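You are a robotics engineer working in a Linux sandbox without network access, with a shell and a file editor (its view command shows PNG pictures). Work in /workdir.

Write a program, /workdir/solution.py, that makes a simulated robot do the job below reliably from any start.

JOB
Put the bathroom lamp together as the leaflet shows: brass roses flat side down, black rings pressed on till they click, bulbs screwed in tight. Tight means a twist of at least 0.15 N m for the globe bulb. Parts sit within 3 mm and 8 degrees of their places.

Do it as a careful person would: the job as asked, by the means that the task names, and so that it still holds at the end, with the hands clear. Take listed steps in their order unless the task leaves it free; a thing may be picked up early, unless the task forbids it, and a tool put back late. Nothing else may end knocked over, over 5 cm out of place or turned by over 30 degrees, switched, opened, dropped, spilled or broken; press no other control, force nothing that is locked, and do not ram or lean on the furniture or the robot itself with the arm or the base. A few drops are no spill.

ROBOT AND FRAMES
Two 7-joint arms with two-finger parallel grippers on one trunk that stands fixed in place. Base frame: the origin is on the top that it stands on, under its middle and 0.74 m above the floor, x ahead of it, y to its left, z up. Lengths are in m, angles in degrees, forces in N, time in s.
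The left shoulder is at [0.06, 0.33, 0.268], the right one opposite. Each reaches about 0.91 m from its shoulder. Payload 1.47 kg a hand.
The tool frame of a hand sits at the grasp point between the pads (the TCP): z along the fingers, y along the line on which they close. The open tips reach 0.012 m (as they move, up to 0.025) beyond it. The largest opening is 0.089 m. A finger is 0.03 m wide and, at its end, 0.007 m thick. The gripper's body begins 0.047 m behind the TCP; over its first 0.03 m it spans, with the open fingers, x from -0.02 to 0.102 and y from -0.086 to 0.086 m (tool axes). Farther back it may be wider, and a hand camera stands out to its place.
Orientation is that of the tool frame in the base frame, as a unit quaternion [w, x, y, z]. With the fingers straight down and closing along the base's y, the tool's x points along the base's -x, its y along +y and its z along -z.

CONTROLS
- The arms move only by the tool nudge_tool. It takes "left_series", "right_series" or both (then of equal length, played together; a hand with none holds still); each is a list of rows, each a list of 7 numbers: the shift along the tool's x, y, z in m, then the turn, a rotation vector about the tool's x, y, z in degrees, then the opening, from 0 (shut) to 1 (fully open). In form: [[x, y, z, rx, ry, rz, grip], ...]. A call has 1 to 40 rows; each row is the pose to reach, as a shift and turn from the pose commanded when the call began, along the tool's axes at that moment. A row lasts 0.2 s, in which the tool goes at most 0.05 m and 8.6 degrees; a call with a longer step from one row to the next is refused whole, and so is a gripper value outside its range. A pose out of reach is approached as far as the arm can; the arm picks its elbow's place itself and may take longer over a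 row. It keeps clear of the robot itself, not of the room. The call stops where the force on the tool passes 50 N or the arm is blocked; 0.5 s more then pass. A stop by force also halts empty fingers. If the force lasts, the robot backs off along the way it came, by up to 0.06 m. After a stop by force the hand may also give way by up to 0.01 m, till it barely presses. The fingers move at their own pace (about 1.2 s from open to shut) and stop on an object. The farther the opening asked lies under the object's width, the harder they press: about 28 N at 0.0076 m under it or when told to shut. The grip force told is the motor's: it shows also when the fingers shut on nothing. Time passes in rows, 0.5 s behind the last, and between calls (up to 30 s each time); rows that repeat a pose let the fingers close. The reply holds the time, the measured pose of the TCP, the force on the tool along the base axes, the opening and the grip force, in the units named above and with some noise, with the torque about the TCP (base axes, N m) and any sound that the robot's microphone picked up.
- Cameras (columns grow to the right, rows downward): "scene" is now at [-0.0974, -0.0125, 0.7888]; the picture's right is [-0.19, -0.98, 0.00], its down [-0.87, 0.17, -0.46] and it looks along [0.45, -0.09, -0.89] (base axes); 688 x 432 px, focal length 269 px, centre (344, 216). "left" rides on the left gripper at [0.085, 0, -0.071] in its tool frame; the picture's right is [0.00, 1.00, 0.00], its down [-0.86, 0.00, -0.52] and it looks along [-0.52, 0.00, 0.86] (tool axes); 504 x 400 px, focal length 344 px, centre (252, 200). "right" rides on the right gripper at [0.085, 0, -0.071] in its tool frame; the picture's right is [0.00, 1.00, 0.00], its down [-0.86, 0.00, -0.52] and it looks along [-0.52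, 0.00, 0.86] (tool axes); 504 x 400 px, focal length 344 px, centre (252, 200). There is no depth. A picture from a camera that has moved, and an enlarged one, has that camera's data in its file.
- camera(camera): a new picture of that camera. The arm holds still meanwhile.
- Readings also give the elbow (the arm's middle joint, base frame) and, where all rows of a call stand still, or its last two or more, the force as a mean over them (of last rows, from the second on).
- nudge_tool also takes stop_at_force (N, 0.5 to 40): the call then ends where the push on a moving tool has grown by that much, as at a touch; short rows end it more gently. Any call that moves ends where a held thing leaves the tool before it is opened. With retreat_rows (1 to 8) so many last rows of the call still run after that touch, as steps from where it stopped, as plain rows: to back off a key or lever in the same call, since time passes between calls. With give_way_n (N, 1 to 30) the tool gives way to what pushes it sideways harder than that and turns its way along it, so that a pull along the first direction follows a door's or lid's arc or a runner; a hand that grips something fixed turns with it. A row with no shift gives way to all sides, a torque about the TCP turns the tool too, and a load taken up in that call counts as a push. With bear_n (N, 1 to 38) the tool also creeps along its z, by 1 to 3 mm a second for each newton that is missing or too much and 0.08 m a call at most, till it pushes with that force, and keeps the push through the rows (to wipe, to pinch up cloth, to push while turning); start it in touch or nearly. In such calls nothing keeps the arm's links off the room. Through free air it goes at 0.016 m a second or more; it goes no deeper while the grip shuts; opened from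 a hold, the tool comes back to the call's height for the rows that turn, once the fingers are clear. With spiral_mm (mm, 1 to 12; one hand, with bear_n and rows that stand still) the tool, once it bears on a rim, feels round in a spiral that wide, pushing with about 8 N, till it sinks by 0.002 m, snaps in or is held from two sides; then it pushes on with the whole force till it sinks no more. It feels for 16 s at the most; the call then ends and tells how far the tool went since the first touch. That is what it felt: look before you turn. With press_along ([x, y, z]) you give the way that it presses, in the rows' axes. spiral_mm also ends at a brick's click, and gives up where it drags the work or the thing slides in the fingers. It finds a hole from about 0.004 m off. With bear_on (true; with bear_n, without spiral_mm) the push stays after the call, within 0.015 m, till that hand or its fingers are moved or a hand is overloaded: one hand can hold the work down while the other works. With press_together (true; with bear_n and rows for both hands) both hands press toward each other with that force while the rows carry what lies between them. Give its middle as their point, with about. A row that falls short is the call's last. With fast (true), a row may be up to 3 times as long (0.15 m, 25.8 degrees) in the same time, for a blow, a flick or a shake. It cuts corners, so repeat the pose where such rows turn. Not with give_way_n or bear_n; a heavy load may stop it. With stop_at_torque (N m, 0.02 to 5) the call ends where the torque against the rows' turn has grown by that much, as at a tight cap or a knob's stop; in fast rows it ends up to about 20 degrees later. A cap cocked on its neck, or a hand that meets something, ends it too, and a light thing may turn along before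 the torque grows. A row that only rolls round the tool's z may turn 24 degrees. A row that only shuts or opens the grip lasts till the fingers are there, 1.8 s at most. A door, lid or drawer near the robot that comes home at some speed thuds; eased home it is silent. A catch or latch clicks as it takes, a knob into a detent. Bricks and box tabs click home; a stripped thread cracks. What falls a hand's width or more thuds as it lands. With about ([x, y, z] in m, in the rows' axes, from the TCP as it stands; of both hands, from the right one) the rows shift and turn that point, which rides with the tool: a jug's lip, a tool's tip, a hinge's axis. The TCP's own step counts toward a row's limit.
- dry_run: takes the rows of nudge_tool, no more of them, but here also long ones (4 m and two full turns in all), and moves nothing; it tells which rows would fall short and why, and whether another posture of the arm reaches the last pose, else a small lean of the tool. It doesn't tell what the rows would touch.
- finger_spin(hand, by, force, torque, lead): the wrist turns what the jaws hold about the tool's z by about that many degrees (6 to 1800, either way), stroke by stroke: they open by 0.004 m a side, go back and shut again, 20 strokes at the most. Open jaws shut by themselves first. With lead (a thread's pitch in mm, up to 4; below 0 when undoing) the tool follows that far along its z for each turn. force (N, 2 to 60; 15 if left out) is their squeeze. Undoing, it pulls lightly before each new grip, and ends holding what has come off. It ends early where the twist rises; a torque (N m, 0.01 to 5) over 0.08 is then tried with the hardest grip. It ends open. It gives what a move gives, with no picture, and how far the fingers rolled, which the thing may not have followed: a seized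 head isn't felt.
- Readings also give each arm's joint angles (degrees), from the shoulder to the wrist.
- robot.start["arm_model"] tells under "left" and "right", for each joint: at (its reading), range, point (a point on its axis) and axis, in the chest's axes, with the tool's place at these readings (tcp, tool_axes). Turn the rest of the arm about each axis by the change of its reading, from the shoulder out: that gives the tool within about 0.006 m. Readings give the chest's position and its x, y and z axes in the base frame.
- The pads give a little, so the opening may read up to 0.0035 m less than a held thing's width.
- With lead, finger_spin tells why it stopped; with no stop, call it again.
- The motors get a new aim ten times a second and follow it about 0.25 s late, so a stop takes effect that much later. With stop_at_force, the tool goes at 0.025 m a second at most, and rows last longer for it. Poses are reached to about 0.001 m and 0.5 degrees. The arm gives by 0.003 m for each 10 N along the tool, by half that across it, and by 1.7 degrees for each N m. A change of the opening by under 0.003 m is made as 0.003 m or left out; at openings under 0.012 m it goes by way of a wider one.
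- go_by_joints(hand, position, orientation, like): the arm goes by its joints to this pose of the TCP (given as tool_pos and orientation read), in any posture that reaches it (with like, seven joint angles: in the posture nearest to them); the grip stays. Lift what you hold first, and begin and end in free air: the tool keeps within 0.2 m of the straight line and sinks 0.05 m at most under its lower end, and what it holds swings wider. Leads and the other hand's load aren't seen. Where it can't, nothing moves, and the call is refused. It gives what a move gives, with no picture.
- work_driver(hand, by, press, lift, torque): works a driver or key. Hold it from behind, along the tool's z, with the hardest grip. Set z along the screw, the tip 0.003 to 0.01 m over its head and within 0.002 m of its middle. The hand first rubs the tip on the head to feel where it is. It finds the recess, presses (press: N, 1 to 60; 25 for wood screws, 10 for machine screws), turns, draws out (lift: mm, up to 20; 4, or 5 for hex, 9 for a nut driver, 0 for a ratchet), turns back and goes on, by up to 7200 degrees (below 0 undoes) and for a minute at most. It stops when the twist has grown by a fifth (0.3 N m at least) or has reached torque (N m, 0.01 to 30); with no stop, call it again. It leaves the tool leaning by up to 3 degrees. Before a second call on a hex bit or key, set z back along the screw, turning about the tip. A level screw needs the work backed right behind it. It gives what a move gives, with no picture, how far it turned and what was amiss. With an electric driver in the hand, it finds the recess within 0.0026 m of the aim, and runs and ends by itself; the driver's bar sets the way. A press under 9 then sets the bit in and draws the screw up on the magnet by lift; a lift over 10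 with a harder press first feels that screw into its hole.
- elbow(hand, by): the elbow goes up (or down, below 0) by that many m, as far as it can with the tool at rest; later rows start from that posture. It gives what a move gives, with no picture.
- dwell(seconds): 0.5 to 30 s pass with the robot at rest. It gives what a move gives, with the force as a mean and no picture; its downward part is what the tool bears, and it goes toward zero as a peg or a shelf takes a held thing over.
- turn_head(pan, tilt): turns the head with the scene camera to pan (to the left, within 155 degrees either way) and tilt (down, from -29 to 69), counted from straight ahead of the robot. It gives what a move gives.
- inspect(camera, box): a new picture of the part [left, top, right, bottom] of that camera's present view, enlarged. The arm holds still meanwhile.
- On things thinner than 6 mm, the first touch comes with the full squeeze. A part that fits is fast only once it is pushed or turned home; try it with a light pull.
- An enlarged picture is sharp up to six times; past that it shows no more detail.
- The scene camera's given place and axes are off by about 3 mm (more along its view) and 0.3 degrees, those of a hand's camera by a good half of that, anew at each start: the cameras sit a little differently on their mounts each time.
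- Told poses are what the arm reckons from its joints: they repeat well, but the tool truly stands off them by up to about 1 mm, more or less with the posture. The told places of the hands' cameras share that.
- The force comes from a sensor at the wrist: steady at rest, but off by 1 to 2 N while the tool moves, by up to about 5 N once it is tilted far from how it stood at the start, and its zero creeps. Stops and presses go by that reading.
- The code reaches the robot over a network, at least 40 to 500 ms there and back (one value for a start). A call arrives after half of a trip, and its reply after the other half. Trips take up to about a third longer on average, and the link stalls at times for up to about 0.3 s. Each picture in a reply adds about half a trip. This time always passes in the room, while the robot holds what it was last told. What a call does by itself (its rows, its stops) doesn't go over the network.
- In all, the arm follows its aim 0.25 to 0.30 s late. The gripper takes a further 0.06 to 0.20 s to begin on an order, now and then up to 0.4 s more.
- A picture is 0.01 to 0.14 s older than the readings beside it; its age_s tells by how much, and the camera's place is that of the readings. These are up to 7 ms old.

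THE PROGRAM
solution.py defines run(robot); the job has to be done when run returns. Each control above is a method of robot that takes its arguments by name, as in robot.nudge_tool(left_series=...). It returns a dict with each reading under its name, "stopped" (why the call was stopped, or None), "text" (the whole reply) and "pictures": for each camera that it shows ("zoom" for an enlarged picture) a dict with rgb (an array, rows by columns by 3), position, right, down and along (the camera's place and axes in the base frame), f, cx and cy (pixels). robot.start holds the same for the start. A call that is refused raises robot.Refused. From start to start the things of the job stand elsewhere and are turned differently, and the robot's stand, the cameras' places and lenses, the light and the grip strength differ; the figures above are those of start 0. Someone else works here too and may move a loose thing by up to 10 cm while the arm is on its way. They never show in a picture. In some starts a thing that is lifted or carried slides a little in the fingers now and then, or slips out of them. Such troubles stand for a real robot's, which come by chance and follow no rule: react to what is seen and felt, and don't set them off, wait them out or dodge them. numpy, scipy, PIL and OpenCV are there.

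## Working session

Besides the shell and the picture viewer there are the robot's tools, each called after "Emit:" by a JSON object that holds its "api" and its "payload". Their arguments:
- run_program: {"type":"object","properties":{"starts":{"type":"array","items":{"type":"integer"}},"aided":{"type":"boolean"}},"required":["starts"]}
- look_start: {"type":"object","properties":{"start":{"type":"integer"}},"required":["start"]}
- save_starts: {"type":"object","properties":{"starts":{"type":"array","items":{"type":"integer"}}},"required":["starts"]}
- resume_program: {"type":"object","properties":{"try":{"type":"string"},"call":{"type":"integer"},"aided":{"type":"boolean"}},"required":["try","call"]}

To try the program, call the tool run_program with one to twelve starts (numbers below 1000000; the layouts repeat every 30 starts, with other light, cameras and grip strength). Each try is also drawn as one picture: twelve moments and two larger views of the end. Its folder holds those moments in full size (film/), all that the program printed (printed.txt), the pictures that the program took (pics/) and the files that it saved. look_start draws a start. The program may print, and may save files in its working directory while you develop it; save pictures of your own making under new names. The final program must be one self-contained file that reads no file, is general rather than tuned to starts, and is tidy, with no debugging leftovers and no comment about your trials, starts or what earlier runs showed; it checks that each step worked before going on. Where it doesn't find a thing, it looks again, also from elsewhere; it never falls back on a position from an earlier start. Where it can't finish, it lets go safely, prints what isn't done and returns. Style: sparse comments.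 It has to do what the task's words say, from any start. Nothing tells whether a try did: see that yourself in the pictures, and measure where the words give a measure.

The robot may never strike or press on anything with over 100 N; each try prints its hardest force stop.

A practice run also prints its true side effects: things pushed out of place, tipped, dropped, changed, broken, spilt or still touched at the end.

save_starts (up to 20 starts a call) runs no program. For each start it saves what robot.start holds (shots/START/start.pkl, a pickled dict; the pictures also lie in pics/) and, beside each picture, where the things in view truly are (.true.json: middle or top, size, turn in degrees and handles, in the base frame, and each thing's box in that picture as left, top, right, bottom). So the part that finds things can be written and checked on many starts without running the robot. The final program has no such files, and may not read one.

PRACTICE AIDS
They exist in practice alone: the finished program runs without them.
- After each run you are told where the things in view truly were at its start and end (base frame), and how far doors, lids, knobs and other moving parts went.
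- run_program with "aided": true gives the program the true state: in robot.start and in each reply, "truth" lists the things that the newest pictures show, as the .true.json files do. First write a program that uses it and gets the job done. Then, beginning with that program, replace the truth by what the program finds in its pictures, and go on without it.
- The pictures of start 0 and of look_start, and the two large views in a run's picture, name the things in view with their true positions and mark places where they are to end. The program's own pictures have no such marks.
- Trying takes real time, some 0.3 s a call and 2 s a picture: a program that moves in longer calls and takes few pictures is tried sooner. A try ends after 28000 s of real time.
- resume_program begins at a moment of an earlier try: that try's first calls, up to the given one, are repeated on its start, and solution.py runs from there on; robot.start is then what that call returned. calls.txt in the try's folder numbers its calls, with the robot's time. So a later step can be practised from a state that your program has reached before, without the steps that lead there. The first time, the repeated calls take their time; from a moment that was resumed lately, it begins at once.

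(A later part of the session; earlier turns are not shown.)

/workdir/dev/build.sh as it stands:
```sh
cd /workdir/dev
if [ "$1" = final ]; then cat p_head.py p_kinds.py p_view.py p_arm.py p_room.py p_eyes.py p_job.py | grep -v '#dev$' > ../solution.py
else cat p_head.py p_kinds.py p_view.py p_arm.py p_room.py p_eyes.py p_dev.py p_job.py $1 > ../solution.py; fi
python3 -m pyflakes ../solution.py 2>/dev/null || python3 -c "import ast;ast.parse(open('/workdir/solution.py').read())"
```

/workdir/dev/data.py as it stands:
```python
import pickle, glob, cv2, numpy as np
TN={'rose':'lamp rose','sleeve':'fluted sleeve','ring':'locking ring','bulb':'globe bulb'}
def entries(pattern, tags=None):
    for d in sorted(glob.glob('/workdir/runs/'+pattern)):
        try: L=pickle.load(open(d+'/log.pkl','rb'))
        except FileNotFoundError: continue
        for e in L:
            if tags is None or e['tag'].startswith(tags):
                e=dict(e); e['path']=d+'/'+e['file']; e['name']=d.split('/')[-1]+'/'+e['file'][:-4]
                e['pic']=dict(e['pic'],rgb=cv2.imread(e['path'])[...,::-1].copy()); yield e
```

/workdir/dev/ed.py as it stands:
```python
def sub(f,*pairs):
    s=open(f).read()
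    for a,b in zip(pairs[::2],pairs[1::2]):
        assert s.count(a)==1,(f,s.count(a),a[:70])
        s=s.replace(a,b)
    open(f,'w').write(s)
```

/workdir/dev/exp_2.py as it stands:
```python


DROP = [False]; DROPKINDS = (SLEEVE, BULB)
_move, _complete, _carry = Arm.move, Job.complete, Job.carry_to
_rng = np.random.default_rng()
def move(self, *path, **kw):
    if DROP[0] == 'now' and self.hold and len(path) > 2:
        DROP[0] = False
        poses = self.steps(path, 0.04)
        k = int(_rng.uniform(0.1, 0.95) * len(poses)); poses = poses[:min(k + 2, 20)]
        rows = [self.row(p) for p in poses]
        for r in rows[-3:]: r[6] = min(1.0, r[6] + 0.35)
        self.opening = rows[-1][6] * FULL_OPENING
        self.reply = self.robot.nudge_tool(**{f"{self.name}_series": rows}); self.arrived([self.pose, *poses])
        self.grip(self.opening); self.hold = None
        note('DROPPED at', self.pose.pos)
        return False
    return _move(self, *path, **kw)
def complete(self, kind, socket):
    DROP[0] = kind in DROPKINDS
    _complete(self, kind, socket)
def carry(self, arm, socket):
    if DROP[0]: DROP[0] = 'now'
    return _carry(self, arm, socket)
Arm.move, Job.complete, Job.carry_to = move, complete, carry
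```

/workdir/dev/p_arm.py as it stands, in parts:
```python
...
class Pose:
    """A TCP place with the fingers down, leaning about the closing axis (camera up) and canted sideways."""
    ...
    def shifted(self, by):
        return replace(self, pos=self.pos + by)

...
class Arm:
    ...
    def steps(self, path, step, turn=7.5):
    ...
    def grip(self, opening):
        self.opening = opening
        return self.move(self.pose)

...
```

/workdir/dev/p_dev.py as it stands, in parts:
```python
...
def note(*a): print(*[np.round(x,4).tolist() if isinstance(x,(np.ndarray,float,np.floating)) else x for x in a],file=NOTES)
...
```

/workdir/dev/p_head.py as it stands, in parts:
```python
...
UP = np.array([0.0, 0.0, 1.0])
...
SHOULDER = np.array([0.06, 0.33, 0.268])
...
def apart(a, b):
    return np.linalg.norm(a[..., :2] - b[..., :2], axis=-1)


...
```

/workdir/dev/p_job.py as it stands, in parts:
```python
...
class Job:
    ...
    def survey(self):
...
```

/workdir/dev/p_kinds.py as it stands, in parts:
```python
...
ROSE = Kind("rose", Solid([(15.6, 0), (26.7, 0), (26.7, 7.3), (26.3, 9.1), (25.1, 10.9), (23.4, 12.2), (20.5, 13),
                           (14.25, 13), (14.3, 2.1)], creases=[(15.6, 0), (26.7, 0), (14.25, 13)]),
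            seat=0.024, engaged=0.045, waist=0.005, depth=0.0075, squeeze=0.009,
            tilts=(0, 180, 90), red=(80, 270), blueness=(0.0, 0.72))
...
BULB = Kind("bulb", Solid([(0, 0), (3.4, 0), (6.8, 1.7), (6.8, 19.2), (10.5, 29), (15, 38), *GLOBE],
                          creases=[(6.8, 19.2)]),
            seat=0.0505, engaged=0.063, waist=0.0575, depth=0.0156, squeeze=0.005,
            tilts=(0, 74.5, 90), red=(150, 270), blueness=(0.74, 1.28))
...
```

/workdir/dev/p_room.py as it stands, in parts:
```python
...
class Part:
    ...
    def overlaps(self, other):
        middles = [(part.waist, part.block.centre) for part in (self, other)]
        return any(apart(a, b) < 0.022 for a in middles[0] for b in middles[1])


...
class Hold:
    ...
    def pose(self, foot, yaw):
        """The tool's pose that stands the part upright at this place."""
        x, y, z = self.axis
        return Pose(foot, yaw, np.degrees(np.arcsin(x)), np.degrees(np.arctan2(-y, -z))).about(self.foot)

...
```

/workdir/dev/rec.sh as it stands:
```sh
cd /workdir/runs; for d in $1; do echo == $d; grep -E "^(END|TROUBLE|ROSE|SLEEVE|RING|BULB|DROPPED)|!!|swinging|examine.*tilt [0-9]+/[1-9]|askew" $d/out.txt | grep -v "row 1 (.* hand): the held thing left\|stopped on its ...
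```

```bash
cd /workdir/runs; grep -E "on socket|spin" 033_start51/out.txt | tail -12 | cut -c1-130; echo; grep -B9 -A4 "hardest at 50" 033_start54/out.txt | cut -c1-170; echo; grep -A22 "wasn't lifted" 033_start54/out.txt | grep -v "^  \[d" | cut -c1-170; echo; cat 03[23]_*/out.txt | awk '/press/{gsub(/[\[\],]/,""); if($NF=="True") printf "%.0f/%.0f ", prev, $2; prev=$2}'
```

```text
  on socket 0.78 [0.0005, 0.0011, 0.002] ERR [1.5, 1.0, 1.2] tilt 0/0
  on socket 0.764 [0.0002, 0.0011, 0.0007] ERR [1.2, 1.1, 0.8] tilt 0/0
  spin  720.0 [0.2864, 0.1177, 0.1198] []
  spin the twist at the wrist rose to the torque asked for 328.0 [0.2861, 0.118, 0.1176] []
  on socket 0.9425 [0.0005, 0.0005, 0.0008] ERR [1.2, 0.7, 0.3] tilt 0/0
  spin  720.0 [0.2824, 0.0079, 0.1189] []
  spin the twist at the wrist rose to the torque asked for 328.0 [0.2824, 0.0083, 0.1166] []
  on socket 0.9154 [0.0004, 0.0006, 0.0005] ERR [1.4, 0.7, 0.1] tilt 0/0
  on socket 0.7594 [0.0009, 0.0005, 0.009] ERR [0.7, 0.4, 0.6] tilt 0/0
  spin  720.0 [0.2786, -0.1018, 0.1196] []
  spin the twist at the wrist rose to the torque asked for 348.0 [0.2788, -0.1017, 0.1166] []
  on socket 0.8881 [0.001, -0.0, 0.0006] ERR [0.8, -0.2, 0.2] tilt 0/0

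  inserted 0.0005 [-0.1, -0.7, 3.1]
  [d035 look_at]
  on socket 0.847 [-0.0002, 0.0013, 0.0028] ERR [-0.5, 0.2, 1.9] tilt 0/0
 stance right cost 0.0128 angles [-66.0, 0.0, 0.0] turn 135 wrist 0.4221 open 0.022 via 0 z 0.1493 t 348.4
  press 0.8 [0.0006, -0.0005, 0.0014] False
  press 6.6 [0.0007, -0.0002, 0.0013] False
  press 13.3 [0.0007, 0.0002, 0.0011] False
  press 15.4 [0.0013, 0.0017, 0.0008] False
  press 21.9 [0.0015, 0.002, 0.0006] False
  !! [27.4, 19.7, 43.2, 120.9, -18.6, 46.1, -32.0] ['heard: snap', 'stops so far: 1, the hardest at 50 N', 'stopped in row 2 (right hand): the force on the tool passed it
  press 1.9 [0.0023, 0.0026, 0.0001] True
  [d036 look_at]
  on socket 0.9146 [-0.0006, 0.001, 0.0016] ERR [0.1, -0.0, 1.8] tilt 0/0
RING [0.3001, 0.0399, 0.024] t 361.9

TROUBLE a rose wasn't lifted t 78.8 [0.4349, 0.3413, 0.123]
  !! [-16.7, -9.3, 15.0, 145.6, 3.7, 43.4, 2.4] ['stopped in row 1 (left hand): the held thing left the tool; the commanded pose is now the measured one']
 stance left cost 0.1246 angles [147.0, 20.0, 0.0] turn 139 wrist 0.3613 open 0.0888 via 0 z 0.3542 t 79.3
scan rose 0.95@0.345,0.331 0.91@0.258,0.319 0.90@0.440,0.244/180 | sleeve 0.93@0.422,0.426 0.88@0.335,0.415 0.84@0.247,0.403 | ring 0.85@0.255,-0.260 0.80@0.431,-0.259 0.
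 stance left cost 2.8452 angles [322.0, 0.0, -0.0] turn 335 wrist 0.3136 open 0.0694 via 0 z 0.113 t 82.6
  tipped 0.8182 177.7986 [-0.0008, 0.0002, 0.0008]
  examine [0.76, 0.59] [0.4422, 0.2426, 0.013] [0.0, 0.0, -1.0] 
  gripped 0.0533 27.2 [0.3, -0.4, 0.3]
 swinging
  hold 0.6864 [-0.0, 0.0002, -0.0027] free 0.7144 [0.0005, 0.0003, -0.003] 0.0 ERR [-0.4, 1.8, 0.0] tilt 90/90
 stance right cost 0.2179 angles [-103.0, -0.0, 0.0] turn 145 wrist 0.3418 open 0.0444 via 0 z 0.123 t 142.1
  hold 0.825 [-0.0, 0.0003, 0.0019] free 0.829 [-0.0001, 0.0003, 0.002] 0.4343 ERR [0.5, -0.7, 0.1] tilt 0/0
  socket 0.8025 [-0.0036, 0.0001, 0.0] ERR [-0.3, -1.1]
  push 0 0.0001 [0.0008, -0.0004, -0.0539] [0.0, -0.3, 0.4] False
  on socket 0.9131 [0.001, 0.0002, 0.0015] ERR [0.3, 0.1, 1.0] tilt 0/0
ROSE [0.3001, 0.0398, 0.024] t 160.1
 stance left cost 2.3879 angles [145.0, 0.0, 0.0] turn 145 wrist 0.2093 open 0.0694 via 0 z 0.118 t 146.0

22/26 13/18 31/35 12/16 13/15 14/16 13/15 6/8 18/20 15/20 15/21 12/18 8/9 13/15 13/17 13/16 16/20 24/27 13/14 13/18 13/17 13/20 23/30 14/18 23/29 12/16 12/14 13/15 11/16 13/17 14/16 13/16 14/18 14/17 22/2 18/25 13/18 22/23 14/18 14/18 
```

```bash
cd /workdir/dev; sed -i 's/DROPKINDS = (SLEEVE, BULB)/DROPKINDS = KINDS/; s/DROP\[0\] = kind in DROPKINDS/DROP[0] = bool(kind in DROPKINDS and _rng.random() < (0.7 if kind is ROSE else 0.34))/' exp_2.py; sh build.sh exp_2.py
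```

```text
(no output)
```

Emit:
{"api": "run_program", "payload": {"starts": [56,57,58], "aided": true}}

```text
start 56: the program ran to its end; ended at 937 s after 575 calls; force stops 0; side effects: none; picture: runs/034_start56/film.png
truly, at the start (base frame, m): lamp bar middle [0.315, -0.015, 0.035], turned -76.0 degrees; lamp rose middle [0.208, 0.258, 0.012], turned -89.0 degrees; fluted sleeve middle [0.207, 0.343, 0.018], turned -89.0 degrees; lamp rose middle [0.296, 0.259, 0.012], turned -89.0 degrees; fluted sleeve middle [0.295, 0.344, 0.018], turned -89.0 degrees; lamp rose middle [0.384, 0.26, 0.012], turned -89.0 degrees; fluted sleeve middle [0.383, 0.345, 0.018], turned -89.0 degrees; locking ring middle [0.187, -0.305, 0.01], turned -96.0 degrees; globe bulb middle [0.179, -0.39, 0.045], turned -96.0 degrees; locking ring middle [0.275, -0.314, 0.01], turned -96.0 degrees; globe bulb middle [0.266, -0.399, 0.045], turned -96.0 degrees; locking ring middle [0.362, -0.323, 0.01], turned -96.0 degrees; globe bulb middle [0.354, -0.408, 0.045], turned -96.0 degrees; bathroom lamp leaflet middle [0.517, -0.02, 0.133], turned -90.0 degrees; blue sleeve tray middle [0.296, 0.299, 0.006], turned -89.0 degrees; blue bulb tray middle [0.27, -0.359, 0.011], turned -96.0 degrees
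truly, at the end (base frame, m): lamp bar middle [0.315, -0.014, 0.035], turned -76.0 degrees; lamp rose middle [0.288, 0.093, 0.031], turned -43.0 degrees; fluted sleeve middle [0.288, 0.093, 0.05], turned 136.0 degrees; lamp rose middle [0.315, -0.014, 0.031], turned -97.0 degrees; fluted sleeve middle [0.315, -0.014, 0.05], turned -95.0 degrees; lamp rose middle [0.342, -0.12, 0.031], turned -153.0 degrees; fluted sleeve middle [0.341, -0.121, 0.05], turned -155.0 degrees; locking ring middle [0.342, -0.12, 0.069], turned -70.0 degrees; globe bulb middle [0.179, -0.39, 0.045], turned -96.0 degrees; locking ring middle [0.315, -0.014, 0.069], turned -89.0 degrees; locking ring middle [0.287, 0.093, 0.069], turned -56.0 degrees; globe bulb middle [0.287, 0.093, 0.091], turned 86.0 degrees; blue bulb tray middle [0.27, -0.359, 0.011], turned -96.0 degrees; blue sleeve tray middle [0.296, 0.299, 0.006], turned -89.0 degrees
Not done: the bulb on the socket at [ 0.32 -0.02], and what goes on it: no bulb was found within reach
Not done: the bulb on the socket at [ 0.34 -0.12], and what goes on it: no bulb was found within reach

start 57: the program ran to its end; ended at 770 s after 382 calls; force stops 0; side effects: none; picture: runs/034_start57/film.png
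truly, at the start (base frame, m): lamp bar middle [0.341, -0.091, 0.035], turned -90.0 degrees; lamp rose middle [0.257, 0.162, 0.012], turned -83.0 degrees; fluted sleeve middle [0.248, 0.247, 0.018], turned -83.0 degrees; lamp rose middle [0.345, 0.172, 0.012], turned -83.0 degrees; fluted sleeve middle [0.335, 0.257, 0.018], turned -83.0 degrees; lamp rose middle [0.432, 0.182, 0.012], turned -83.0 degrees; fluted sleeve middle [0.422, 0.267, 0.018], turned -83.0 degrees; locking ring middle [0.235, -0.423, 0.01], turned -84.0 degrees; globe bulb middle [0.245, -0.507, 0.045], turned -84.0 degrees; locking ring middle [0.323, -0.413, 0.01], turned -84.0 degrees; globe bulb middle [0.332, -0.498, 0.045], turned -84.0 degrees; locking ring middle [0.41, -0.403, 0.01], turned -84.0 degrees; globe bulb middle [0.42, -0.488, 0.045], turned -84.0 degrees; bathroom lamp leaflet middle [0.567, -0.12, 0.133], turned -90.0 degrees; blue bulb tray middle [0.328, -0.458, 0.011], turned -84.0 degrees; blue sleeve tray middle [0.34, 0.212, 0.006], turned -83.0 degrees
truly, at the end (base frame, m): lamp bar middle [0.34, -0.091, 0.035], turned -90.0 degrees; lamp rose middle [0.341, 0.02, 0.031], turned -40.0 degrees; fluted sleeve middle [0.341, 0.019, 0.05], turned -60.0 degrees; lamp rose middle [0.341, -0.09, 0.031], turned -60.0 degrees; fluted sleeve middle [0.341, -0.091, 0.05], turned -84.0 degrees; lamp rose middle [0.34, -0.2, 0.031], turned -101.0 degrees; fluted sleeve middle [0.341, -0.201, 0.05], turned -105.0 degrees; locking ring middle [0.34, -0.201, 0.069], turned -101.0 degrees; globe bulb middle [0.448, -0.28, 0.017], turned 44.0 degrees; locking ring middle [0.34, -0.091, 0.069], turned -88.0 degrees; globe bulb middle [0.34, -0.091, 0.091], turned -9.0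 degrees; locking ring middle [0.341, 0.019, 0.069], turned -64.0 degrees; globe bulb middle [0.341, 0.019, 0.091], turned -38.0 degrees; blue bulb tray middle [0.328, -0.458, 0.011], turned -84.0 degrees; blue sleeve tray middle [0.34, 0.212, 0.006], turned -83.0 degrees
Not done: the bulb on the socket at [ 0.34 -0.2 ], and what goes on it: no bulb was found within reach

start 58: the program ran to its end; ended at 781 s after 384 calls; force stops 0; side effects: none; picture: runs/034_start58/film.png
truly, at the start (base frame, m): lamp bar middle [0.355, -0.047, 0.035], turned -64.0 degrees; lamp rose middle [0.299, 0.265, 0.012], turned -89.0 degrees; fluted sleeve middle [0.298, 0.35, 0.018], turned -89.0 degrees; lamp rose middle [0.387, 0.266, 0.012], turned -89.0 degrees; fluted sleeve middle [0.386, 0.351, 0.018], turned -89.0 degrees; lamp rose middle [0.475, 0.267, 0.012], turned -89.0 degrees; fluted sleeve middle [0.474, 0.352, 0.018], turned -89.0 degrees; locking ring middle [0.283, -0.327, 0.01], turned -82.0 degrees; locking ring middle [0.37, -0.314, 0.01], turned -82.0 degrees; globe bulb middle [0.382, -0.399, 0.045], turned -82.0 degrees; locking ring middle [0.457, -0.302, 0.01], turned -82.0 degrees; globe bulb middle [0.469, -0.386, 0.045], turned -82.0 degrees; blue bulb tray middle [0.376, -0.359, 0.011], turned -82.0 degrees; bathroom lamp leaflet middle [0.617, -0.02, 0.133], turned -90.0 degrees; blue sleeve tray middle [0.386, 0.306, 0.006], turned -89.0 degrees
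truly, at the end (base frame, m): lamp bar middle [0.355, -0.047, 0.035], turned -64.0 degrees; lamp rose middle [0.307, 0.052, 0.031], turned 66.0 degrees; fluted sleeve middle [0.307, 0.053, 0.05], turned -93.0 degrees; lamp rose middle [0.354, -0.047, 0.031], turned -141.0 degrees; fluted sleeve middle [0.354, -0.047, 0.05], turned -179.0 degrees; globe bulb middle [0.307, 0.052, 0.091], turned -41.0 degrees; blue bulb tray middle [0.376, -0.359, 0.011], turned -82.0 degrees; blue sleeve tray middle [0.386, 0.306, 0.006], turned -89.0 degrees
```

```bash
cd /workdir/dev; sh build.sh; sh rec.sh '034_*' 130 | grep -vE "^(ROSE|SLEEVE|RING|BULB) "
```

```text
== 034_start56
DROPPED at [0.3568, -0.0431, 0.123]
  ex 0.7 [0.3651, 0.0059, 0.0122] ERR [1.6, -0.9, -1.6] tilt 17/35
  ex 0.69 [0.3613, 0.0056, 0.0093] ERR [-0.9, -1.4, -4.9] tilt 27/35
  ex 0.7 [0.3644, 0.0072, 0.0132] ERR [1.5, -0.3, -0.6] tilt 19/35
DROPPED at [0.3133, 0.0411, 0.123]
DROPPED at [0.2412, 0.1579, 0.1263]
  ex 0.42 [0.2217, 0.1978, 0.0086] ERR [0.7, -0.5, -0.3] tilt 21/20
  ex 0.53 [0.2217, 0.1973, 0.008] ERR [0.7, -1.0, -0.9] tilt 21/20
DROPPED at [0.242, 0.192, 0.1304]
  ex 0.96 [0.209, 0.2925, 0.0241] ERR [-0.2, -0.4, -0.9] tilt 90/90
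DROPPED at [0.3365, -0.2567, 0.1652]
  ex 0.73 [0.3475, -0.3421, 0.0122] ERR [0.6, 0.3, -0.1] tilt 74/72
DROPPED at [0.3202, -0.0616, 0.1652]
TROUBLE no bulb was found within reach t 485.1 [0.2696, 0.54, 0.3003]
TROUBLE no bulb was found within reach t 875.6 [0.27, 0.54, 0.3]
TROUBLE no bulb was found within reach t 890.8 [0.27, 0.54, 0.3]
TROUBLE no bulb was found within reach t 923.5 [0.27, 0.54, 0.3]
END ['the bulb on the socket at [ 0.32 -0.02], and what goes on it: no bulb was found within reach', 'the bulb on the socket at [ 
== 034_start57
DROPPED at [0.4179, 0.1241, 0.123]
DROPPED at [0.3027, 0.0863, 0.1299]
  ex 0.84 [0.3302, 0.177, 0.005] ERR [-0.8, -1.0, -0.0] tilt 0/180
DROPPED at [0.3887, -0.2933, 0.1249]
DROPPED at [0.3274, -0.3375, 0.126]
DROPPED at [0.2967, -0.3173, 0.1654]
TROUBLE no bulb was found within reach t 717.4 [0.3988, -0.2314, 0.3542]
  ex 0.0 [0.3708, -0.2476, 0.0312] ERR [-97.4, 65.3, 24.9] tilt 74/74
TROUBLE no bulb was found within reach t 747.2 [0.364, -0.2747, 0.3542]
END ['the bulb on the socket at [ 0.34 -0.2 ], and what goes on it: no bulb was found within reach'] 769.6
== 034_start58
DROPPED at [0.3004, 0.1078, 0.123]
DROPPED at [0.3632, 0.0458, 0.1281]
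DROPPED at [0.4265, -0.2358, 0.1249]
DROPPED at [0.3238, -0.2761, 0.1249]
END [] 781.1
```

```bash
cd /workdir/runs; sed -n '/DROPPED at \[0.3202/,$p' 034_start56/out.txt | grep -E "^scan|TROUBLE|on socket|askew|  \[d" | sed 's/scan rose  | sleeve  | ring  |//' | cut -c1-140 | head -14; echo; sed -n '/DROPPED at \[0.2967/,$p' 034_start57/out.txt | grep -E "^scan|TROUBLE|examine|  \[d" | sed 's/scan rose  | sleeve  | ring  |//' | cut -c1-140 | head -24; cd ../dev; python3 - <<'EOF'
from data import *
for d in ('034_start56','034_start57'):
    L=list(entries(d,('look_down','look_at')))
    print(d,{(tuple(t['centre']),t['tilt']) for e in L[-6:] for t in e['truth'] if t['name']=='globe bulb'})
EOF
```

```text
TROUBLE the right arm was stopped on its way t 794.5 [0.3202, -0.0616, 0.1652]
  [d067 look_at]
  on socket 0.0 [0.0057, 0.0, -0.0036] ERR [34.1, -108.1, -4.1] tilt 0/0
  [d068 look_at]
  on socket -0.0 [-0.0031, 0.0006, -0.0024] ERR [25.2, -107.6, -2.8] tilt 0/0
  [d069 look_down_on]
 bulb 0.69@0.178,-0.390
  [d070 look_down_on]
 bulb 0.58@0.178,-0.391 0.56@0.158,-0.411/74
TROUBLE no bulb was found within reach t 485.1 [0.2696, 0.54, 0.3003]
  [d071 look_down_on]
 bulb 0.58@0.178,-0.391 0.56@0.158,-0.411/74
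TROUBLE no bulb was found within reach t 875.6 [0.27, 0.54, 0.3]
TROUBLE no bulb was found within reach t 890.8 [0.27, 0.54, 0.3]

TROUBLE the right arm was stopped on its way t 680.3 [0.2967, -0.3173, 0.1654]
  [d057 look_down_on]
 bulb 0.57@0.453,-0.297/74
  [d058 look_down_on]
 bulb 0.58@0.452,-0.297/74
  [d059 look_down_on]
 bulb 0.71@0.453,-0.296/74
TROUBLE no bulb was found within reach t 717.4 [0.3988, -0.2314, 0.3542]
  [d060 look_at]
  examine [0.0, 0.0, 0.0, 0.0] [0.3708, -0.2476, 0.0312] [-0.5041, 0.8212, 0.2672] ERR [-97.4, 65.3, 24.9] tilt 74/74
  [d061 look_at]
  examine [0.0, 0.0, 0.0, 0.0] [0.3217, -0.1464, 0.0312] [0.3341, -0.9039, 0.2672] ERR [-5.0, -91.6, -49.1] tilt 74/0
  [d062 look_down_on]
 bulb 0.71@0.453,-0.296/74
TROUBLE no bulb was found within reach t 747.2 [0.364, -0.2747, 0.3542]
034_start56 {((0.287, 0.093, 0.091), 0), ((-0.077, -0.192, 0.017), 74), ((0.179, -0.39, 0.045), 0)}
034_start57 {((0.448, -0.28, 0.017), 74), ((0.34, -0.091, 0.091), 0), ((0.341, 0.019, 0.091), 0)}
```

```bash
cd /workdir/dev; python3 - <<'EOF'
from ed import sub
sub('p_room.py','''        return any(apart(a, b) < 0.022 for a in middles[0] for b in middles[1])''','''        least = 0.04 if self.kind is other.kind is BULB else 0.022
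        return any(apart(a, b) < least for a in middles[0] for b in middles[1])''')
EOF
cat > exp_5.py <<'EOF'


DROP = [0, False]
_move, _complete, _carry = Arm.move, Job.complete, Job.carry_to
_rng = np.random.default_rng()
def move(self, *path, **kw):
    if DROP[1] and self.hold and len(path) > 2:
        DROP[:] = DROP[0] - 1, False
        poses = self.steps(path, 0.04)
        k = int(_rng.uniform(0.0, 0.9) * len(poses)); poses = poses[:min(k + 1, 18)]
        tilt = _rng.uniform(-1, 1, 2) * [40, 15]
        end = replace(poses[-1], lean=poses[-1].lean + tilt[0], cant=poses[-1].cant + tilt[1])
        _move(self, *poses[:-1], end.shifted(0.01 * UP))
        self.grip(self.opening + 0.03); self.hold = None
        note('DROPPED at', self.pose.pos, tilt.round())
        _move(self, Pose(self.pose.pos + 0.01 * UP, self.pose.yaw))
        return False
    return _move(self, *path, **kw)
def complete(self, kind, socket):
    DROP[0] = 2
    _complete(self, kind, socket)
def carry(self, arm, socket):
    DROP[1] = DROP[0] > 0 and not arm.hold.flipped
    return _carry(self, arm, socket)
def assemble(self):
    self.survey()
    for socket in sorted(self.room.sockets, key=lambda socket: -apart(socket.place, SHOULDER)):
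        note('ROSE', socket.place, 't', self.mover.active.reply['clock'])
        self.complete(ROSE, socket)
Arm.move, Job.complete, Job.carry_to, Job.assemble = move, complete, carry, assemble
EOF
sh build.sh exp_5.py
```

```text
(no output)
```

Emit:
{"api": "run_program", "payload": {"starts": [60,61,62,63,64], "aided": true}}

```text
start 60: the program ran to its end; ended at 966 s after 444 calls; force stops 0; side effects: none; picture: runs/035_start60/film.png
truly, at the start (base frame, m): lamp bar middle [0.268, -0.031, 0.035], turned 86.0 degrees; lamp rose middle [0.187, 0.274, 0.012], turned -89.0 degrees; fluted sleeve middle [0.185, 0.359, 0.018], turned -89.0 degrees; lamp rose middle [0.275, 0.276, 0.012], turned -89.0 degrees; fluted sleeve middle [0.273, 0.361, 0.018], turned -89.0 degrees; lamp rose middle [0.363, 0.278, 0.012], turned -89.0 degrees; fluted sleeve middle [0.361, 0.363, 0.018], turned -89.0 degrees; locking ring middle [0.187, -0.321, 0.01], turned -86.0 degrees; globe bulb middle [0.193, -0.406, 0.045], turned -86.0 degrees; locking ring middle [0.275, -0.315, 0.01], turned -86.0 degrees; globe bulb middle [0.281, -0.4, 0.045], turned -86.0 degrees; locking ring middle [0.362, -0.309, 0.01], turned -86.0 degrees; globe bulb middle [0.368, -0.394, 0.045], turned -86.0 degrees; bathroom lamp leaflet middle [0.492, -0.012, 0.133], turned -89.0 degrees; blue sleeve tray middle [0.274, 0.316, 0.006], turned -89.0 degrees; blue bulb tray middle [0.278, -0.36, 0.011], turned -86.0 degrees
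truly, at the end (base frame, m): lamp bar middle [0.268, -0.031, 0.035], turned 86.0 degrees; lamp rose middle [0.303, 0.123, 0.031], turned -41.0 degrees; fluted sleeve middle [0.185, 0.359, 0.018], turned -89.0 degrees; lamp rose middle [0.26, -0.141, 0.031], turned -111.0 degrees; fluted sleeve middle [0.273, 0.361, 0.018], turned -89.0 degrees; lamp rose middle [0.268, -0.03, 0.031], turned -19.0 degrees; fluted sleeve middle [0.361, 0.363, 0.018], turned -89.0 degrees; locking ring middle [0.186, -0.323, 0.01], turned -87.0 degrees; globe bulb middle [0.191, -0.408, 0.045], turned -87.0 degrees; locking ring middle [0.274, -0.319, 0.01], turned -87.0 degrees; globe bulb middle [0.279, -0.404, 0.045], turned -87.0 degrees; locking ring middle [0.362, -0.314, 0.01], turned -87.0 degrees; globe bulb middle [0.367, -0.399, 0.045], turned -87.0 degrees; blue bulb tray middle [0.277, -0.364, 0.011], turned -87.0 degrees; blue sleeve tray middle [0.274, 0.316, 0.006], turned -89.0 degrees
Not done: the rose on the socket at [0.27 0.08], and what goes on it: a rose lies where the fingers can't get at it

start 61: the program ran to its end; ended at 360 s after 201 calls; force stops 0; side effects: none; picture: runs/035_start61/film.png
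truly, at the start (base frame, m): lamp bar middle [0.331, 0.043, 0.035], turned 84.0 degrees; lamp rose middle [0.267, 0.316, 0.012], turned -80.0 degrees; fluted sleeve middle [0.253, 0.4, 0.018], turned -80.0 degrees; lamp rose middle [0.354, 0.331, 0.012], turned -80.0 degrees; fluted sleeve middle [0.339, 0.415, 0.018], turned -80.0 degrees; lamp rose middle [0.44, 0.346, 0.012], turned -80.0 degrees; fluted sleeve middle [0.426, 0.429, 0.018], turned -80.0 degrees; locking ring middle [0.237, -0.254, 0.01], turned -98.0 degrees; locking ring middle [0.324, -0.266, 0.01], turned -98.0 degrees; globe bulb middle [0.313, -0.35, 0.045], turned -98.0 degrees; locking ring middle [0.412, -0.278, 0.01], turned -98.0 degrees; globe bulb middle [0.4, -0.362, 0.045], turned -98.0 degrees; bathroom lamp leaflet middle [0.567, 0.03, 0.133], turned -90.0 degrees; blue sleeve tray middle [0.347, 0.37, 0.006], turned -80.0 degrees; blue bulb tray middle [0.318, -0.31, 0.011], turned -98.0 degrees
truly, at the end (base frame, m): lamp bar middle [0.331, 0.043, 0.035], turned 84.0 degrees; lamp rose middle [0.331, 0.043, 0.031], turned -83.0 degrees; fluted sleeve middle [0.253, 0.4, 0.018], turned -80.0 degrees; lamp rose middle [0.343, 0.152, 0.031], turned 161.0 degrees; fluted sleeve middle [0.339, 0.415, 0.018], turned -80.0 degrees; lamp rose middle [0.319, -0.067, 0.031], turned -55.0 degrees; fluted sleeve middle [0.426, 0.429, 0.018], turned -80.0 degrees; locking ring middle [0.237, -0.254, 0.01], turned -98.0 degrees; globe bulb middle [0.226, -0.338, 0.045], turned -98.0 degrees; locking ring middle [0.324, -0.266, 0.01], turned -98.0 degrees; globe bulb middle [0.313, -0.35, 0.045], turned -98.0 degrees; locking ring middle [0.412, -0.278, 0.01], turned -98.0 degrees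; globe bulb middle [0.4, -0.362, 0.045], turned -98.0 degrees; blue sleeve tray middle [0.347, 0.37, 0.006], turned -80.0 degrees; blue bulb tray middle [0.318, -0.31, 0.011], turned -98.0 degrees

start 62: the program ran to its end; ended at 793 s after 449 calls; force stops 4, the hardest at 58 N; side effects: none; picture: runs/035_start62/film.png
truly, at the start (base frame, m): lamp bar middle [0.326, 0.092, 0.035], turned -81.0 degrees; lamp rose middle [0.263, 0.387, 0.012], turned -94.0 degrees; fluted sleeve middle [0.269, 0.472, 0.018], turned -94.0 degrees; lamp rose middle [0.351, 0.381, 0.012], turned -94.0 degrees; fluted sleeve middle [0.357, 0.466, 0.018], turned -94.0 degrees; lamp rose middle [0.438, 0.375, 0.012], turned -94.0 degrees; fluted sleeve middle [0.444, 0.46, 0.018], turned -94.0 degrees; locking ring middle [0.237, -0.215, 0.01], turned -88.0 degrees; globe bulb middle [0.241, -0.3, 0.045], turned -88.0 degrees; locking ring middle [0.325, -0.211, 0.01], turned -88.0 degrees; globe bulb middle [0.329, -0.296, 0.045], turned -88.0 degrees; locking ring middle [0.413, -0.208, 0.01], turned -88.0 degrees; globe bulb middle [0.417, -0.293, 0.045], turned -88.0 degrees; blue sleeve tray middle [0.353, 0.421, 0.006], turned -94.0 degrees; bathroom lamp leaflet middle [0.552, 0.078, 0.133], turned -88.0 degrees; blue bulb tray middle [0.327, -0.256, 0.011], turned -88.0 degrees
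truly, at the end (base frame, m): lamp bar middle [0.326, 0.092, 0.035], turned -81.0 degrees; lamp rose middle [0.326, 0.092, 0.031], turned 95.0 degrees; fluted sleeve middle [0.269, 0.472, 0.018], turned -94.0 degrees; lamp rose middle [0.343, -0.018, 0.031], turned -64.0 degrees; fluted sleeve middle [0.357, 0.466, 0.018], turned -94.0 degrees; lamp rose middle [0.302, 0.318, 0.027], turned 152.0 degrees; fluted sleeve middle [0.444, 0.46, 0.018], turned -94.0 degrees; locking ring middle [0.237, -0.215, 0.01], turned -88.0 degrees; blue sleeve tray middle [0.353, 0.421, 0.006], turned -94.0 degrees; blue bulb tray middle [0.327, -0.256, 0.011], turned -88.0 degrees
solution.py:883: RuntimeWarning: invalid value encountered in arccos
  note('  hold', first.score, (first.foot - shot.pos) @ rot - hold.foot, 'free', other.score, (other.foot - shot.pos) @ rot - hold.foot, np.degrees(np.arccos(min(1, other.axis @ rot @ hold.axis))), dev_error(seen))  #dev
Not done: the rose on the socket at [0.31 0.2 ], and what goes on it: no rose was found within reach

start 63: the program ran to its end; ended at 431 s after 246 calls; force stops 0; side effects: none; picture: runs/035_start63/film.png
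truly, at the start (base frame, m): lamp bar middle [0.283, -0.133, 0.035], turned 65.0 degrees; lamp rose middle [0.192, 0.165, 0.012], turned -84.0 degrees; fluted sleeve middle [0.183, 0.25, 0.018], turned -84.0 degrees; lamp rose middle [0.279, 0.174, 0.012], turned -84.0 degrees; fluted sleeve middle [0.271, 0.258, 0.018], turned -84.0 degrees; lamp rose middle [0.367, 0.182, 0.012], turned -84.0 degrees; fluted sleeve middle [0.359, 0.267, 0.018], turned -84.0 degrees; locking ring middle [0.188, -0.401, 0.01], turned -88.0 degrees; globe bulb middle [0.192, -0.485, 0.045], turned -88.0 degrees; locking ring middle [0.276, -0.397, 0.01], turned -88.0 degrees; globe bulb middle [0.28, -0.482, 0.045], turned -88.0 degrees; locking ring middle [0.364, -0.393, 0.01], turned -88.0 degrees; globe bulb middle [0.367, -0.478, 0.045], turned -88.0 degrees; bathroom lamp leaflet middle [0.517, -0.12, 0.133], turned -90.0 degrees; blue bulb tray middle [0.278, -0.442, 0.011], turned -88.0 degrees; blue sleeve tray middle [0.275, 0.214, 0.006], turned -84.0 degrees
truly, at the end (base frame, m): lamp bar middle [0.283, -0.133, 0.035], turned 65.0 degrees; lamp rose middle [0.283, -0.132, 0.031], turned -11.0 degrees; fluted sleeve middle [0.183, 0.25, 0.018], turned -84.0 degrees; lamp rose middle [0.237, -0.232, 0.031], turned -83.0 degrees; fluted sleeve middle [0.271, 0.258, 0.018], turned -84.0 degrees; lamp rose middle [0.33, -0.033, 0.031], turned -23.0 degrees; fluted sleeve middle [0.359, 0.267, 0.018], turned -84.0 degrees; locking ring middle [0.188, -0.401, 0.01], turned -88.0 degrees; globe bulb middle [0.192, -0.485, 0.045], turned -88.0 degrees; locking ring middle [0.276, -0.397, 0.01], turned -88.0 degrees; globe bulb middle [0.28, -0.482, 0.045], turned -88.0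 degrees; locking ring middle [0.364, -0.393, 0.01], turned -88.0 degrees; globe bulb middle [0.367, -0.478, 0.045], turned -88.0 degrees; blue bulb tray middle [0.278, -0.442, 0.011], turned -88.0 degrees; blue sleeve tray middle [0.275, 0.214, 0.006], turned -84.0 degrees

start 64: the program ran to its end; ended at 438 s after 295 calls; force stops 0; side effects: none; picture: runs/035_start64/film.png
truly, at the start (base frame, m): lamp bar middle [0.292, -0.083, 0.035], turned -111.0 degrees; lamp rose middle [0.199, 0.21, 0.012], turned -88.0 degrees; fluted sleeve middle [0.196, 0.295, 0.018], turned -88.0 degrees; lamp rose middle [0.287, 0.214, 0.012], turned -88.0 degrees; fluted sleeve middle [0.283, 0.298, 0.018], turned -88.0 degrees; lamp rose middle [0.375, 0.217, 0.012], turned -88.0 degrees; fluted sleeve middle [0.371, 0.302, 0.018], turned -88.0 degrees; locking ring middle [0.219, -0.366, 0.01], turned -91.0 degrees; globe bulb middle [0.217, -0.451, 0.045], turned -91.0 degrees; locking ring middle [0.307, -0.368, 0.01], turned -91.0 degrees; globe bulb middle [0.305, -0.453, 0.045], turned -91.0 degrees; locking ring middle [0.395, -0.37, 0.01], turned -91.0 degrees; globe bulb middle [0.393, -0.455, 0.045], turned -91.0 degrees; bathroom lamp leaflet middle [0.506, -0.072, 0.133], turned -90.0 degrees; blue bulb tray middle [0.306, -0.413, 0.011], turned -91.0 degrees; blue sleeve tray middle [0.285, 0.253, 0.006], turned -88.0 degrees
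truly, at the end (base frame, m): lamp bar middle [0.292, -0.083, 0.035], turned -111.0 degrees; lamp rose middle [0.331, 0.02, 0.031], turned -110.0 degrees; fluted sleeve middle [0.196, 0.295, 0.018], turned -88.0 degrees; lamp rose middle [0.292, -0.083, 0.031], turned 13.0 degrees; fluted sleeve middle [0.283, 0.298, 0.018], turned -88.0 degrees; fluted sleeve middle [0.371, 0.302, 0.018], turned -88.0 degrees; locking ring middle [0.219, -0.366, 0.01], turned -91.0 degrees; globe bulb middle [0.217, -0.451, 0.045], turned -91.0 degrees; locking ring middle [0.307, -0.368, 0.01], turned -91.0 degrees; globe bulb middle [0.305, -0.453, 0.045], turned -91.0 degrees; locking ring middle [0.395, -0.37, 0.01], turned -91.0 degrees; globe bulb middle [0.393, -0.455, 0.045], turned -91.0 degrees; blue bulb tray middle [0.306, -0.413, 0.011], turned -91.0 degrees; blue sleeve tray middle [0.285, 0.253, 0.006], turned -88.0 degrees
```

```bash
cd /workdir/dev; sh build.sh; sh rec.sh '035_*' 120 | grep -vE "^(ROSE|SLEEVE|RING|BULB) " | sed 's/DROPPED at.*/D/' | tr '\n' ';' | sed 's/==/\n==/g'
```

```text
== 035_start60;D;D;D;TROUBLE a rose had to be moved to where it can be taken properly t 311.1 [0.3408, -0.2195, 0.0234];D;  ex 0.61 [0.2263, 0.1084, 0.0177] ERR [-1.6, -1.3, 1.9] tilt 37/36;  ex 0.61 [0.2274, 0.1077, 0.0109] ERR [0.5, -1.7, -4.3] tilt 28/36;  ex 0.68 [0.227, 0.1079, 0.0167] ERR [-0.8, -1.6, 1.0] tilt 36/36;D;  ex 0.68 [0.277, 0.146, 0.0141] ERR [-0.6, -1.3, -0.6] tilt 35/35;  ex 0.74 [0.2773, 0.1459, 0.0142] ERR [-0.4, -1.3, -0.5] tilt 36/35;D;TROUBLE a rose lies where the fingers can't get at it t 726.6 [0.3026, 0.123, 0.137];TROUBLE a rose lies where the fingers can't get at it t 761.6 [0.3027, 0.1228, 0.137];TROUBLE a rose lies where the fingers can't get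 at it t 799.1 [0.3023, 0.1224, 0.137];TROUBLE a rose lies where the fingers can't get at it t 835.7 [0.3021, 0.1227, 0.137];TROUBLE a rose lies where the fingers can't get at it t 871.8 [0.3026, 0.1229, 0.137];TROUBLE a rose lies where the fingers can't get at it t 909.8 [0.3022, 0.1229, 0.137];TROUBLE a rose lies where the fingers can't get at it t 946.0 [0.3026, 0.1232, 0.137];END ["the rose on the socket at [0.27 0.08], and what goes on it: a rose lies where the fingers can't get at it"] 965.5;
== 035_start61;D;D;  ex 0.65 [0.3879, 0.0794, 0.0116] ERR [-1.1, -1.7, -1.7] tilt 27/33;  ex 0.65 [0.3877, 0.0796, 0.0099] ERR [-1.5, -1.4, -3.2] tilt 25/33;D;  ex 0.53 [0.3326, 0.2473, 0.0063] ERR [-0.1, -1.1, 0.6] tilt 12/13;  ex 0.53 [0.3326, 0.2467, 0.0059] ERR [-0.1, -1.7, 0.2] tilt 12/13;D;  ex 0.87 [0.2332, 0.1034, 0.013] ERR [0.2, -0.6, -0.5] tilt 180/180;END [] 359.5;
== 035_start62;D;D;D;D;TROUBLE the other hand missed a rose t 403.4 [0.32, 0.28, 0.27];TROUBLE the other hand missed a rose t 507.6 [0.32, 0.28, 0.27];  !! [7.6, -9.4, 29.0, 161.7, 10.6, 26.8, -42.8] ['stops so far: 1, the hardest at 58 N', 'stopped in row 8 (left hand):;  !! [7.6, -9.3, 29.0, 161.7, 10.5, 26.9, -42.8] ['stops so far: 2, the hardest at 58 N', 'stopped in row 1 (left hand):;TROUBLE the other hand missed a rose t 577.6 [0.32, 0.28, 0.27];TROUBLE the other hand missed a rose t 649.6 [0.32, 0.28, 0.27];  !! [20.7, -8.9, 15.2, 162.2, 5.3, 26.3, -58.9] ['stops so far: 3, the hardest at 58 N', 'stopped in row 9 (left hand):;TROUBLE the other hand missed a rose t 715.7 [0.32, 0.28, 0.27];  !! [27.1, -8.5, 8.3, 162.0, 3.1, 26.4, -37.3] ['stops so far: 4, the hardest at 58 N', 'stopped in row 1 (left hand): ;TROUBLE no rose was found within reach t 778.8 [0.3257, 0.091, 0.16];TROUBLE no rose was found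 within reach t 783.0 [0.3227, 0.1465, 0.3542];END ['the rose on the socket at [0.31 0.2 ], and what goes on it: no rose was found within reach'] 792.6;
== 035_start63;D;D;  !! [2.7, -38.0, 35.5, 163.5, 27.1, 52.0, -15.8] ['stopped in row 2 (left hand): the held thing left the tool; the comm;TROUBLE a rose wasn't lifted t 173.0 [0.2799, 0.1726, 0.1232];D;  ex 0.64 [0.2777, -0.0266, 0.0144] ERR [1.2, -0.1, -0.4] tilt 36/35;  ex 0.71 [0.278, -0.0266, 0.0138] ERR [1.2, 0.1, -1.1] tilt 39/35;D;  ex 0.32 [0.1907, -0.3327, 0.0179] ERR [0.7, 0.4, -1.3] tilt 163/161;  ex 0.36 [0.191, -0.3328, 0.0182] ERR [1.0, 0.3, -1.0] tilt 163/161;END [] 430.4;
== 035_start64;D;D; swinging;  ex 0.67 [0.2728, 0.019, 0.0128] ERR [0.7, -0.8, -0.6] tilt 31/31;  ex 0.57 [0.2718, 0.0191, 0.015] ERR [-0.5, -0.7, 1.5] tilt 32/31;D;  ex 0.66 [0.2815, 0.037, 0.0115] ERR [-1.2, -0.3, -3.3] tilt 17/36;  ex 0.64 [0.2824, 0.0365, 0.0104] ERR [4.5, -2.6, -16.2] tilt 150/36;TROUBLE a rose lies where the fingers can't get at it t 229.2 [0.2756, 0.0394, 0.1226];  ex 0.68 [0.2857, 0.035, 0.0062] ERR [1.8, -1.6, -9.2] tilt 29/36;  ex 0.67 [0.2843, 0.0358, 0.014] ERR [-0.2, -0.7, -1.8] tilt 36/36;D;D;D;  ex 0.7 [0.3499, 0.085, 0.0169] ERR [0.3, -0.4, 2.1] tilt 36/35;  ex 0.71 [0.3496, 0.0852, 0.0154] ERR [-0.1, -0.3, 0.7] tilt 35/35;END [] 438.2;
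```

```bash
cd /workdir/runs; grep -B14 -m1 "can't get at it" 035_start60/out.txt | cut -c1-170; echo; grep -B12 -m1 "other hand missed" 035_start62/out.txt | cut -c1-200; grep -B6 -m2 "other hand missed" 035_start62/out.txt | tail -7 | cut -c1-200; grep -m1 "at 58 N" 035_start62/out.txt | cut -c1-400
```

```text
TROUBLE the left arm was stopped on its way t 703.0 [0.3065, 0.155, 0.1555]
 stance left cost 0.3622 angles [155.0, 0.0, 0.0] turn 205 wrist 0.2637 open 0.0888 via 0 z 0.14 t 705.1
  [d068 look_at]
  on socket 0.0 [-0.0009, 0.0007, 0.0277] ERR [-29.7, -44.1, 27.2] tilt 0/0
 stance left cost 0.2751 angles [85.0, 0.0, 0.0] turn 135 wrist 0.2637 open 0.0888 via 0 z 0.14 t 709.2
  [d069 look_at]
  on socket 0.1214 [0.0014, 0.0, 0.0301] ERR [-27.4, -44.8, 29.6] tilt 0/0
 stance left cost 0.1451 angles [90.0, 20.0, 0.0] turn 115 wrist 0.3596 open 0.0888 via 0 z 0.3542 t 713.6
  [d070 look_down_on]
scan rose 0.57@0.303,0.123/180 0.46@0.163,-0.399/180 | sleeve 0.80@0.185,0.358 0.80@0.361,0.362 0.79@0.273,0.360 | ring 0.88@0.187,-0.323 0.86@0.274,-0.319 0.83@0.362,-0.
 stance left cost 1.304 angles [75.0, 0.0, 0.0] turn 115 wrist 0.2442 open 0.0694 via 0 z 0.137 t 717.4
  [d071 aim_at]
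  tipped 0.7138 5.6975 [0.0002, 0.0006, -0.0009]
  examine [0.73, 0.61] [0.3025, 0.1218, 0.024] [0.0, 0.0, 1.0] ERR [-0.5, -1.2, -0.5] tilt 0/0
TROUBLE a rose lies where the fingers can't get at it t 726.6 [0.3026, 0.123, 0.137]

scan rose 0.73@0.314,0.159 0.63@0.301,0.319/90 0.46@0.045,0.198/90 | sleeve 0.96@0.445,0.462 0.95@0.357,0.468 0.89@0.269,0.475 | ring 0.86@0.325,-0.213 0.82@0.412,-0.209 0.79@0.237,-0.216 | bulb 0.85@
 stance left cost 2.5013 angles [101.0, 0.0, -0.0] turn 135 wrist 0.2318 open 0.0694 via 0 z 0.137 t 302.7
  [d038 aim_at]
  tipped 0.639 179.09 [-0.0002, 0.0007, -0.0018]
  examine [0.62, 0.54] [0.3133, 0.156, 0.037] [0.0, 0.0, -1.0] ERR [1.3, -2.0, -0.5] tilt 180/0
 stance left cost 1.4918 angles [91.0, 0.0, 0.0] turn 125 wrist 0.2327 open 0.0694 via 0 z 0.137 t 359.4
  [d039 aim_at]
  tipped 0.6971 0.7285 [-0.0002, -0.0012, -0.0087]
  examine [0.68, 0.59] [0.3128, 0.1565, 0.037] [0.0, 0.0, -1.0] ERR [0.8, -1.5, -0.5] tilt 180/0
  gripped 0.0532 27.1 [0.0, 0.2, 0.3]
  [d040 turn_over]
  hold 0.4525 [-0.0, -0.0, -0.0035] free 0.7877 [-0.0001, -0.0, 0.0111] nan ERR [0.0, 1.4, 0.7] tilt 90/90
TROUBLE the other hand missed a rose t 403.4 [0.32, 0.28, 0.27]
  [d049 aim_at]
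  tipped 0.7014 2.0611 [-0.0004, -0.0015, -0.0086]
  examine [0.7, 0.6] [0.3136, 0.1559, 0.037] [0.0, 0.0, -1.0] ERR [0.6, -1.1, -0.5] tilt 180/0
  gripped 0.054 22.7 [0.3, 0.1, 0.4]
  [d050 turn_over]
  hold 0.4498 [-0.0, 0.0002, -0.0038] free 0.7646 [0.0005, 0.0002, 0.0102] nan ERR [0.2, 1.5, 0.8] tilt 90/90
TROUBLE the other hand missed a rose t 507.6 [0.32, 0.28, 0.27]
  !! [7.6, -9.4, 29.0, 161.7, 10.6, 26.8, -42.8] ['stops so far: 1, the hardest at 58 N', 'stopped in row 8 (left hand): the force on the tool passed its limit at 58 N (the readings are from after the stop); the commanded pose is now the measured one']
```

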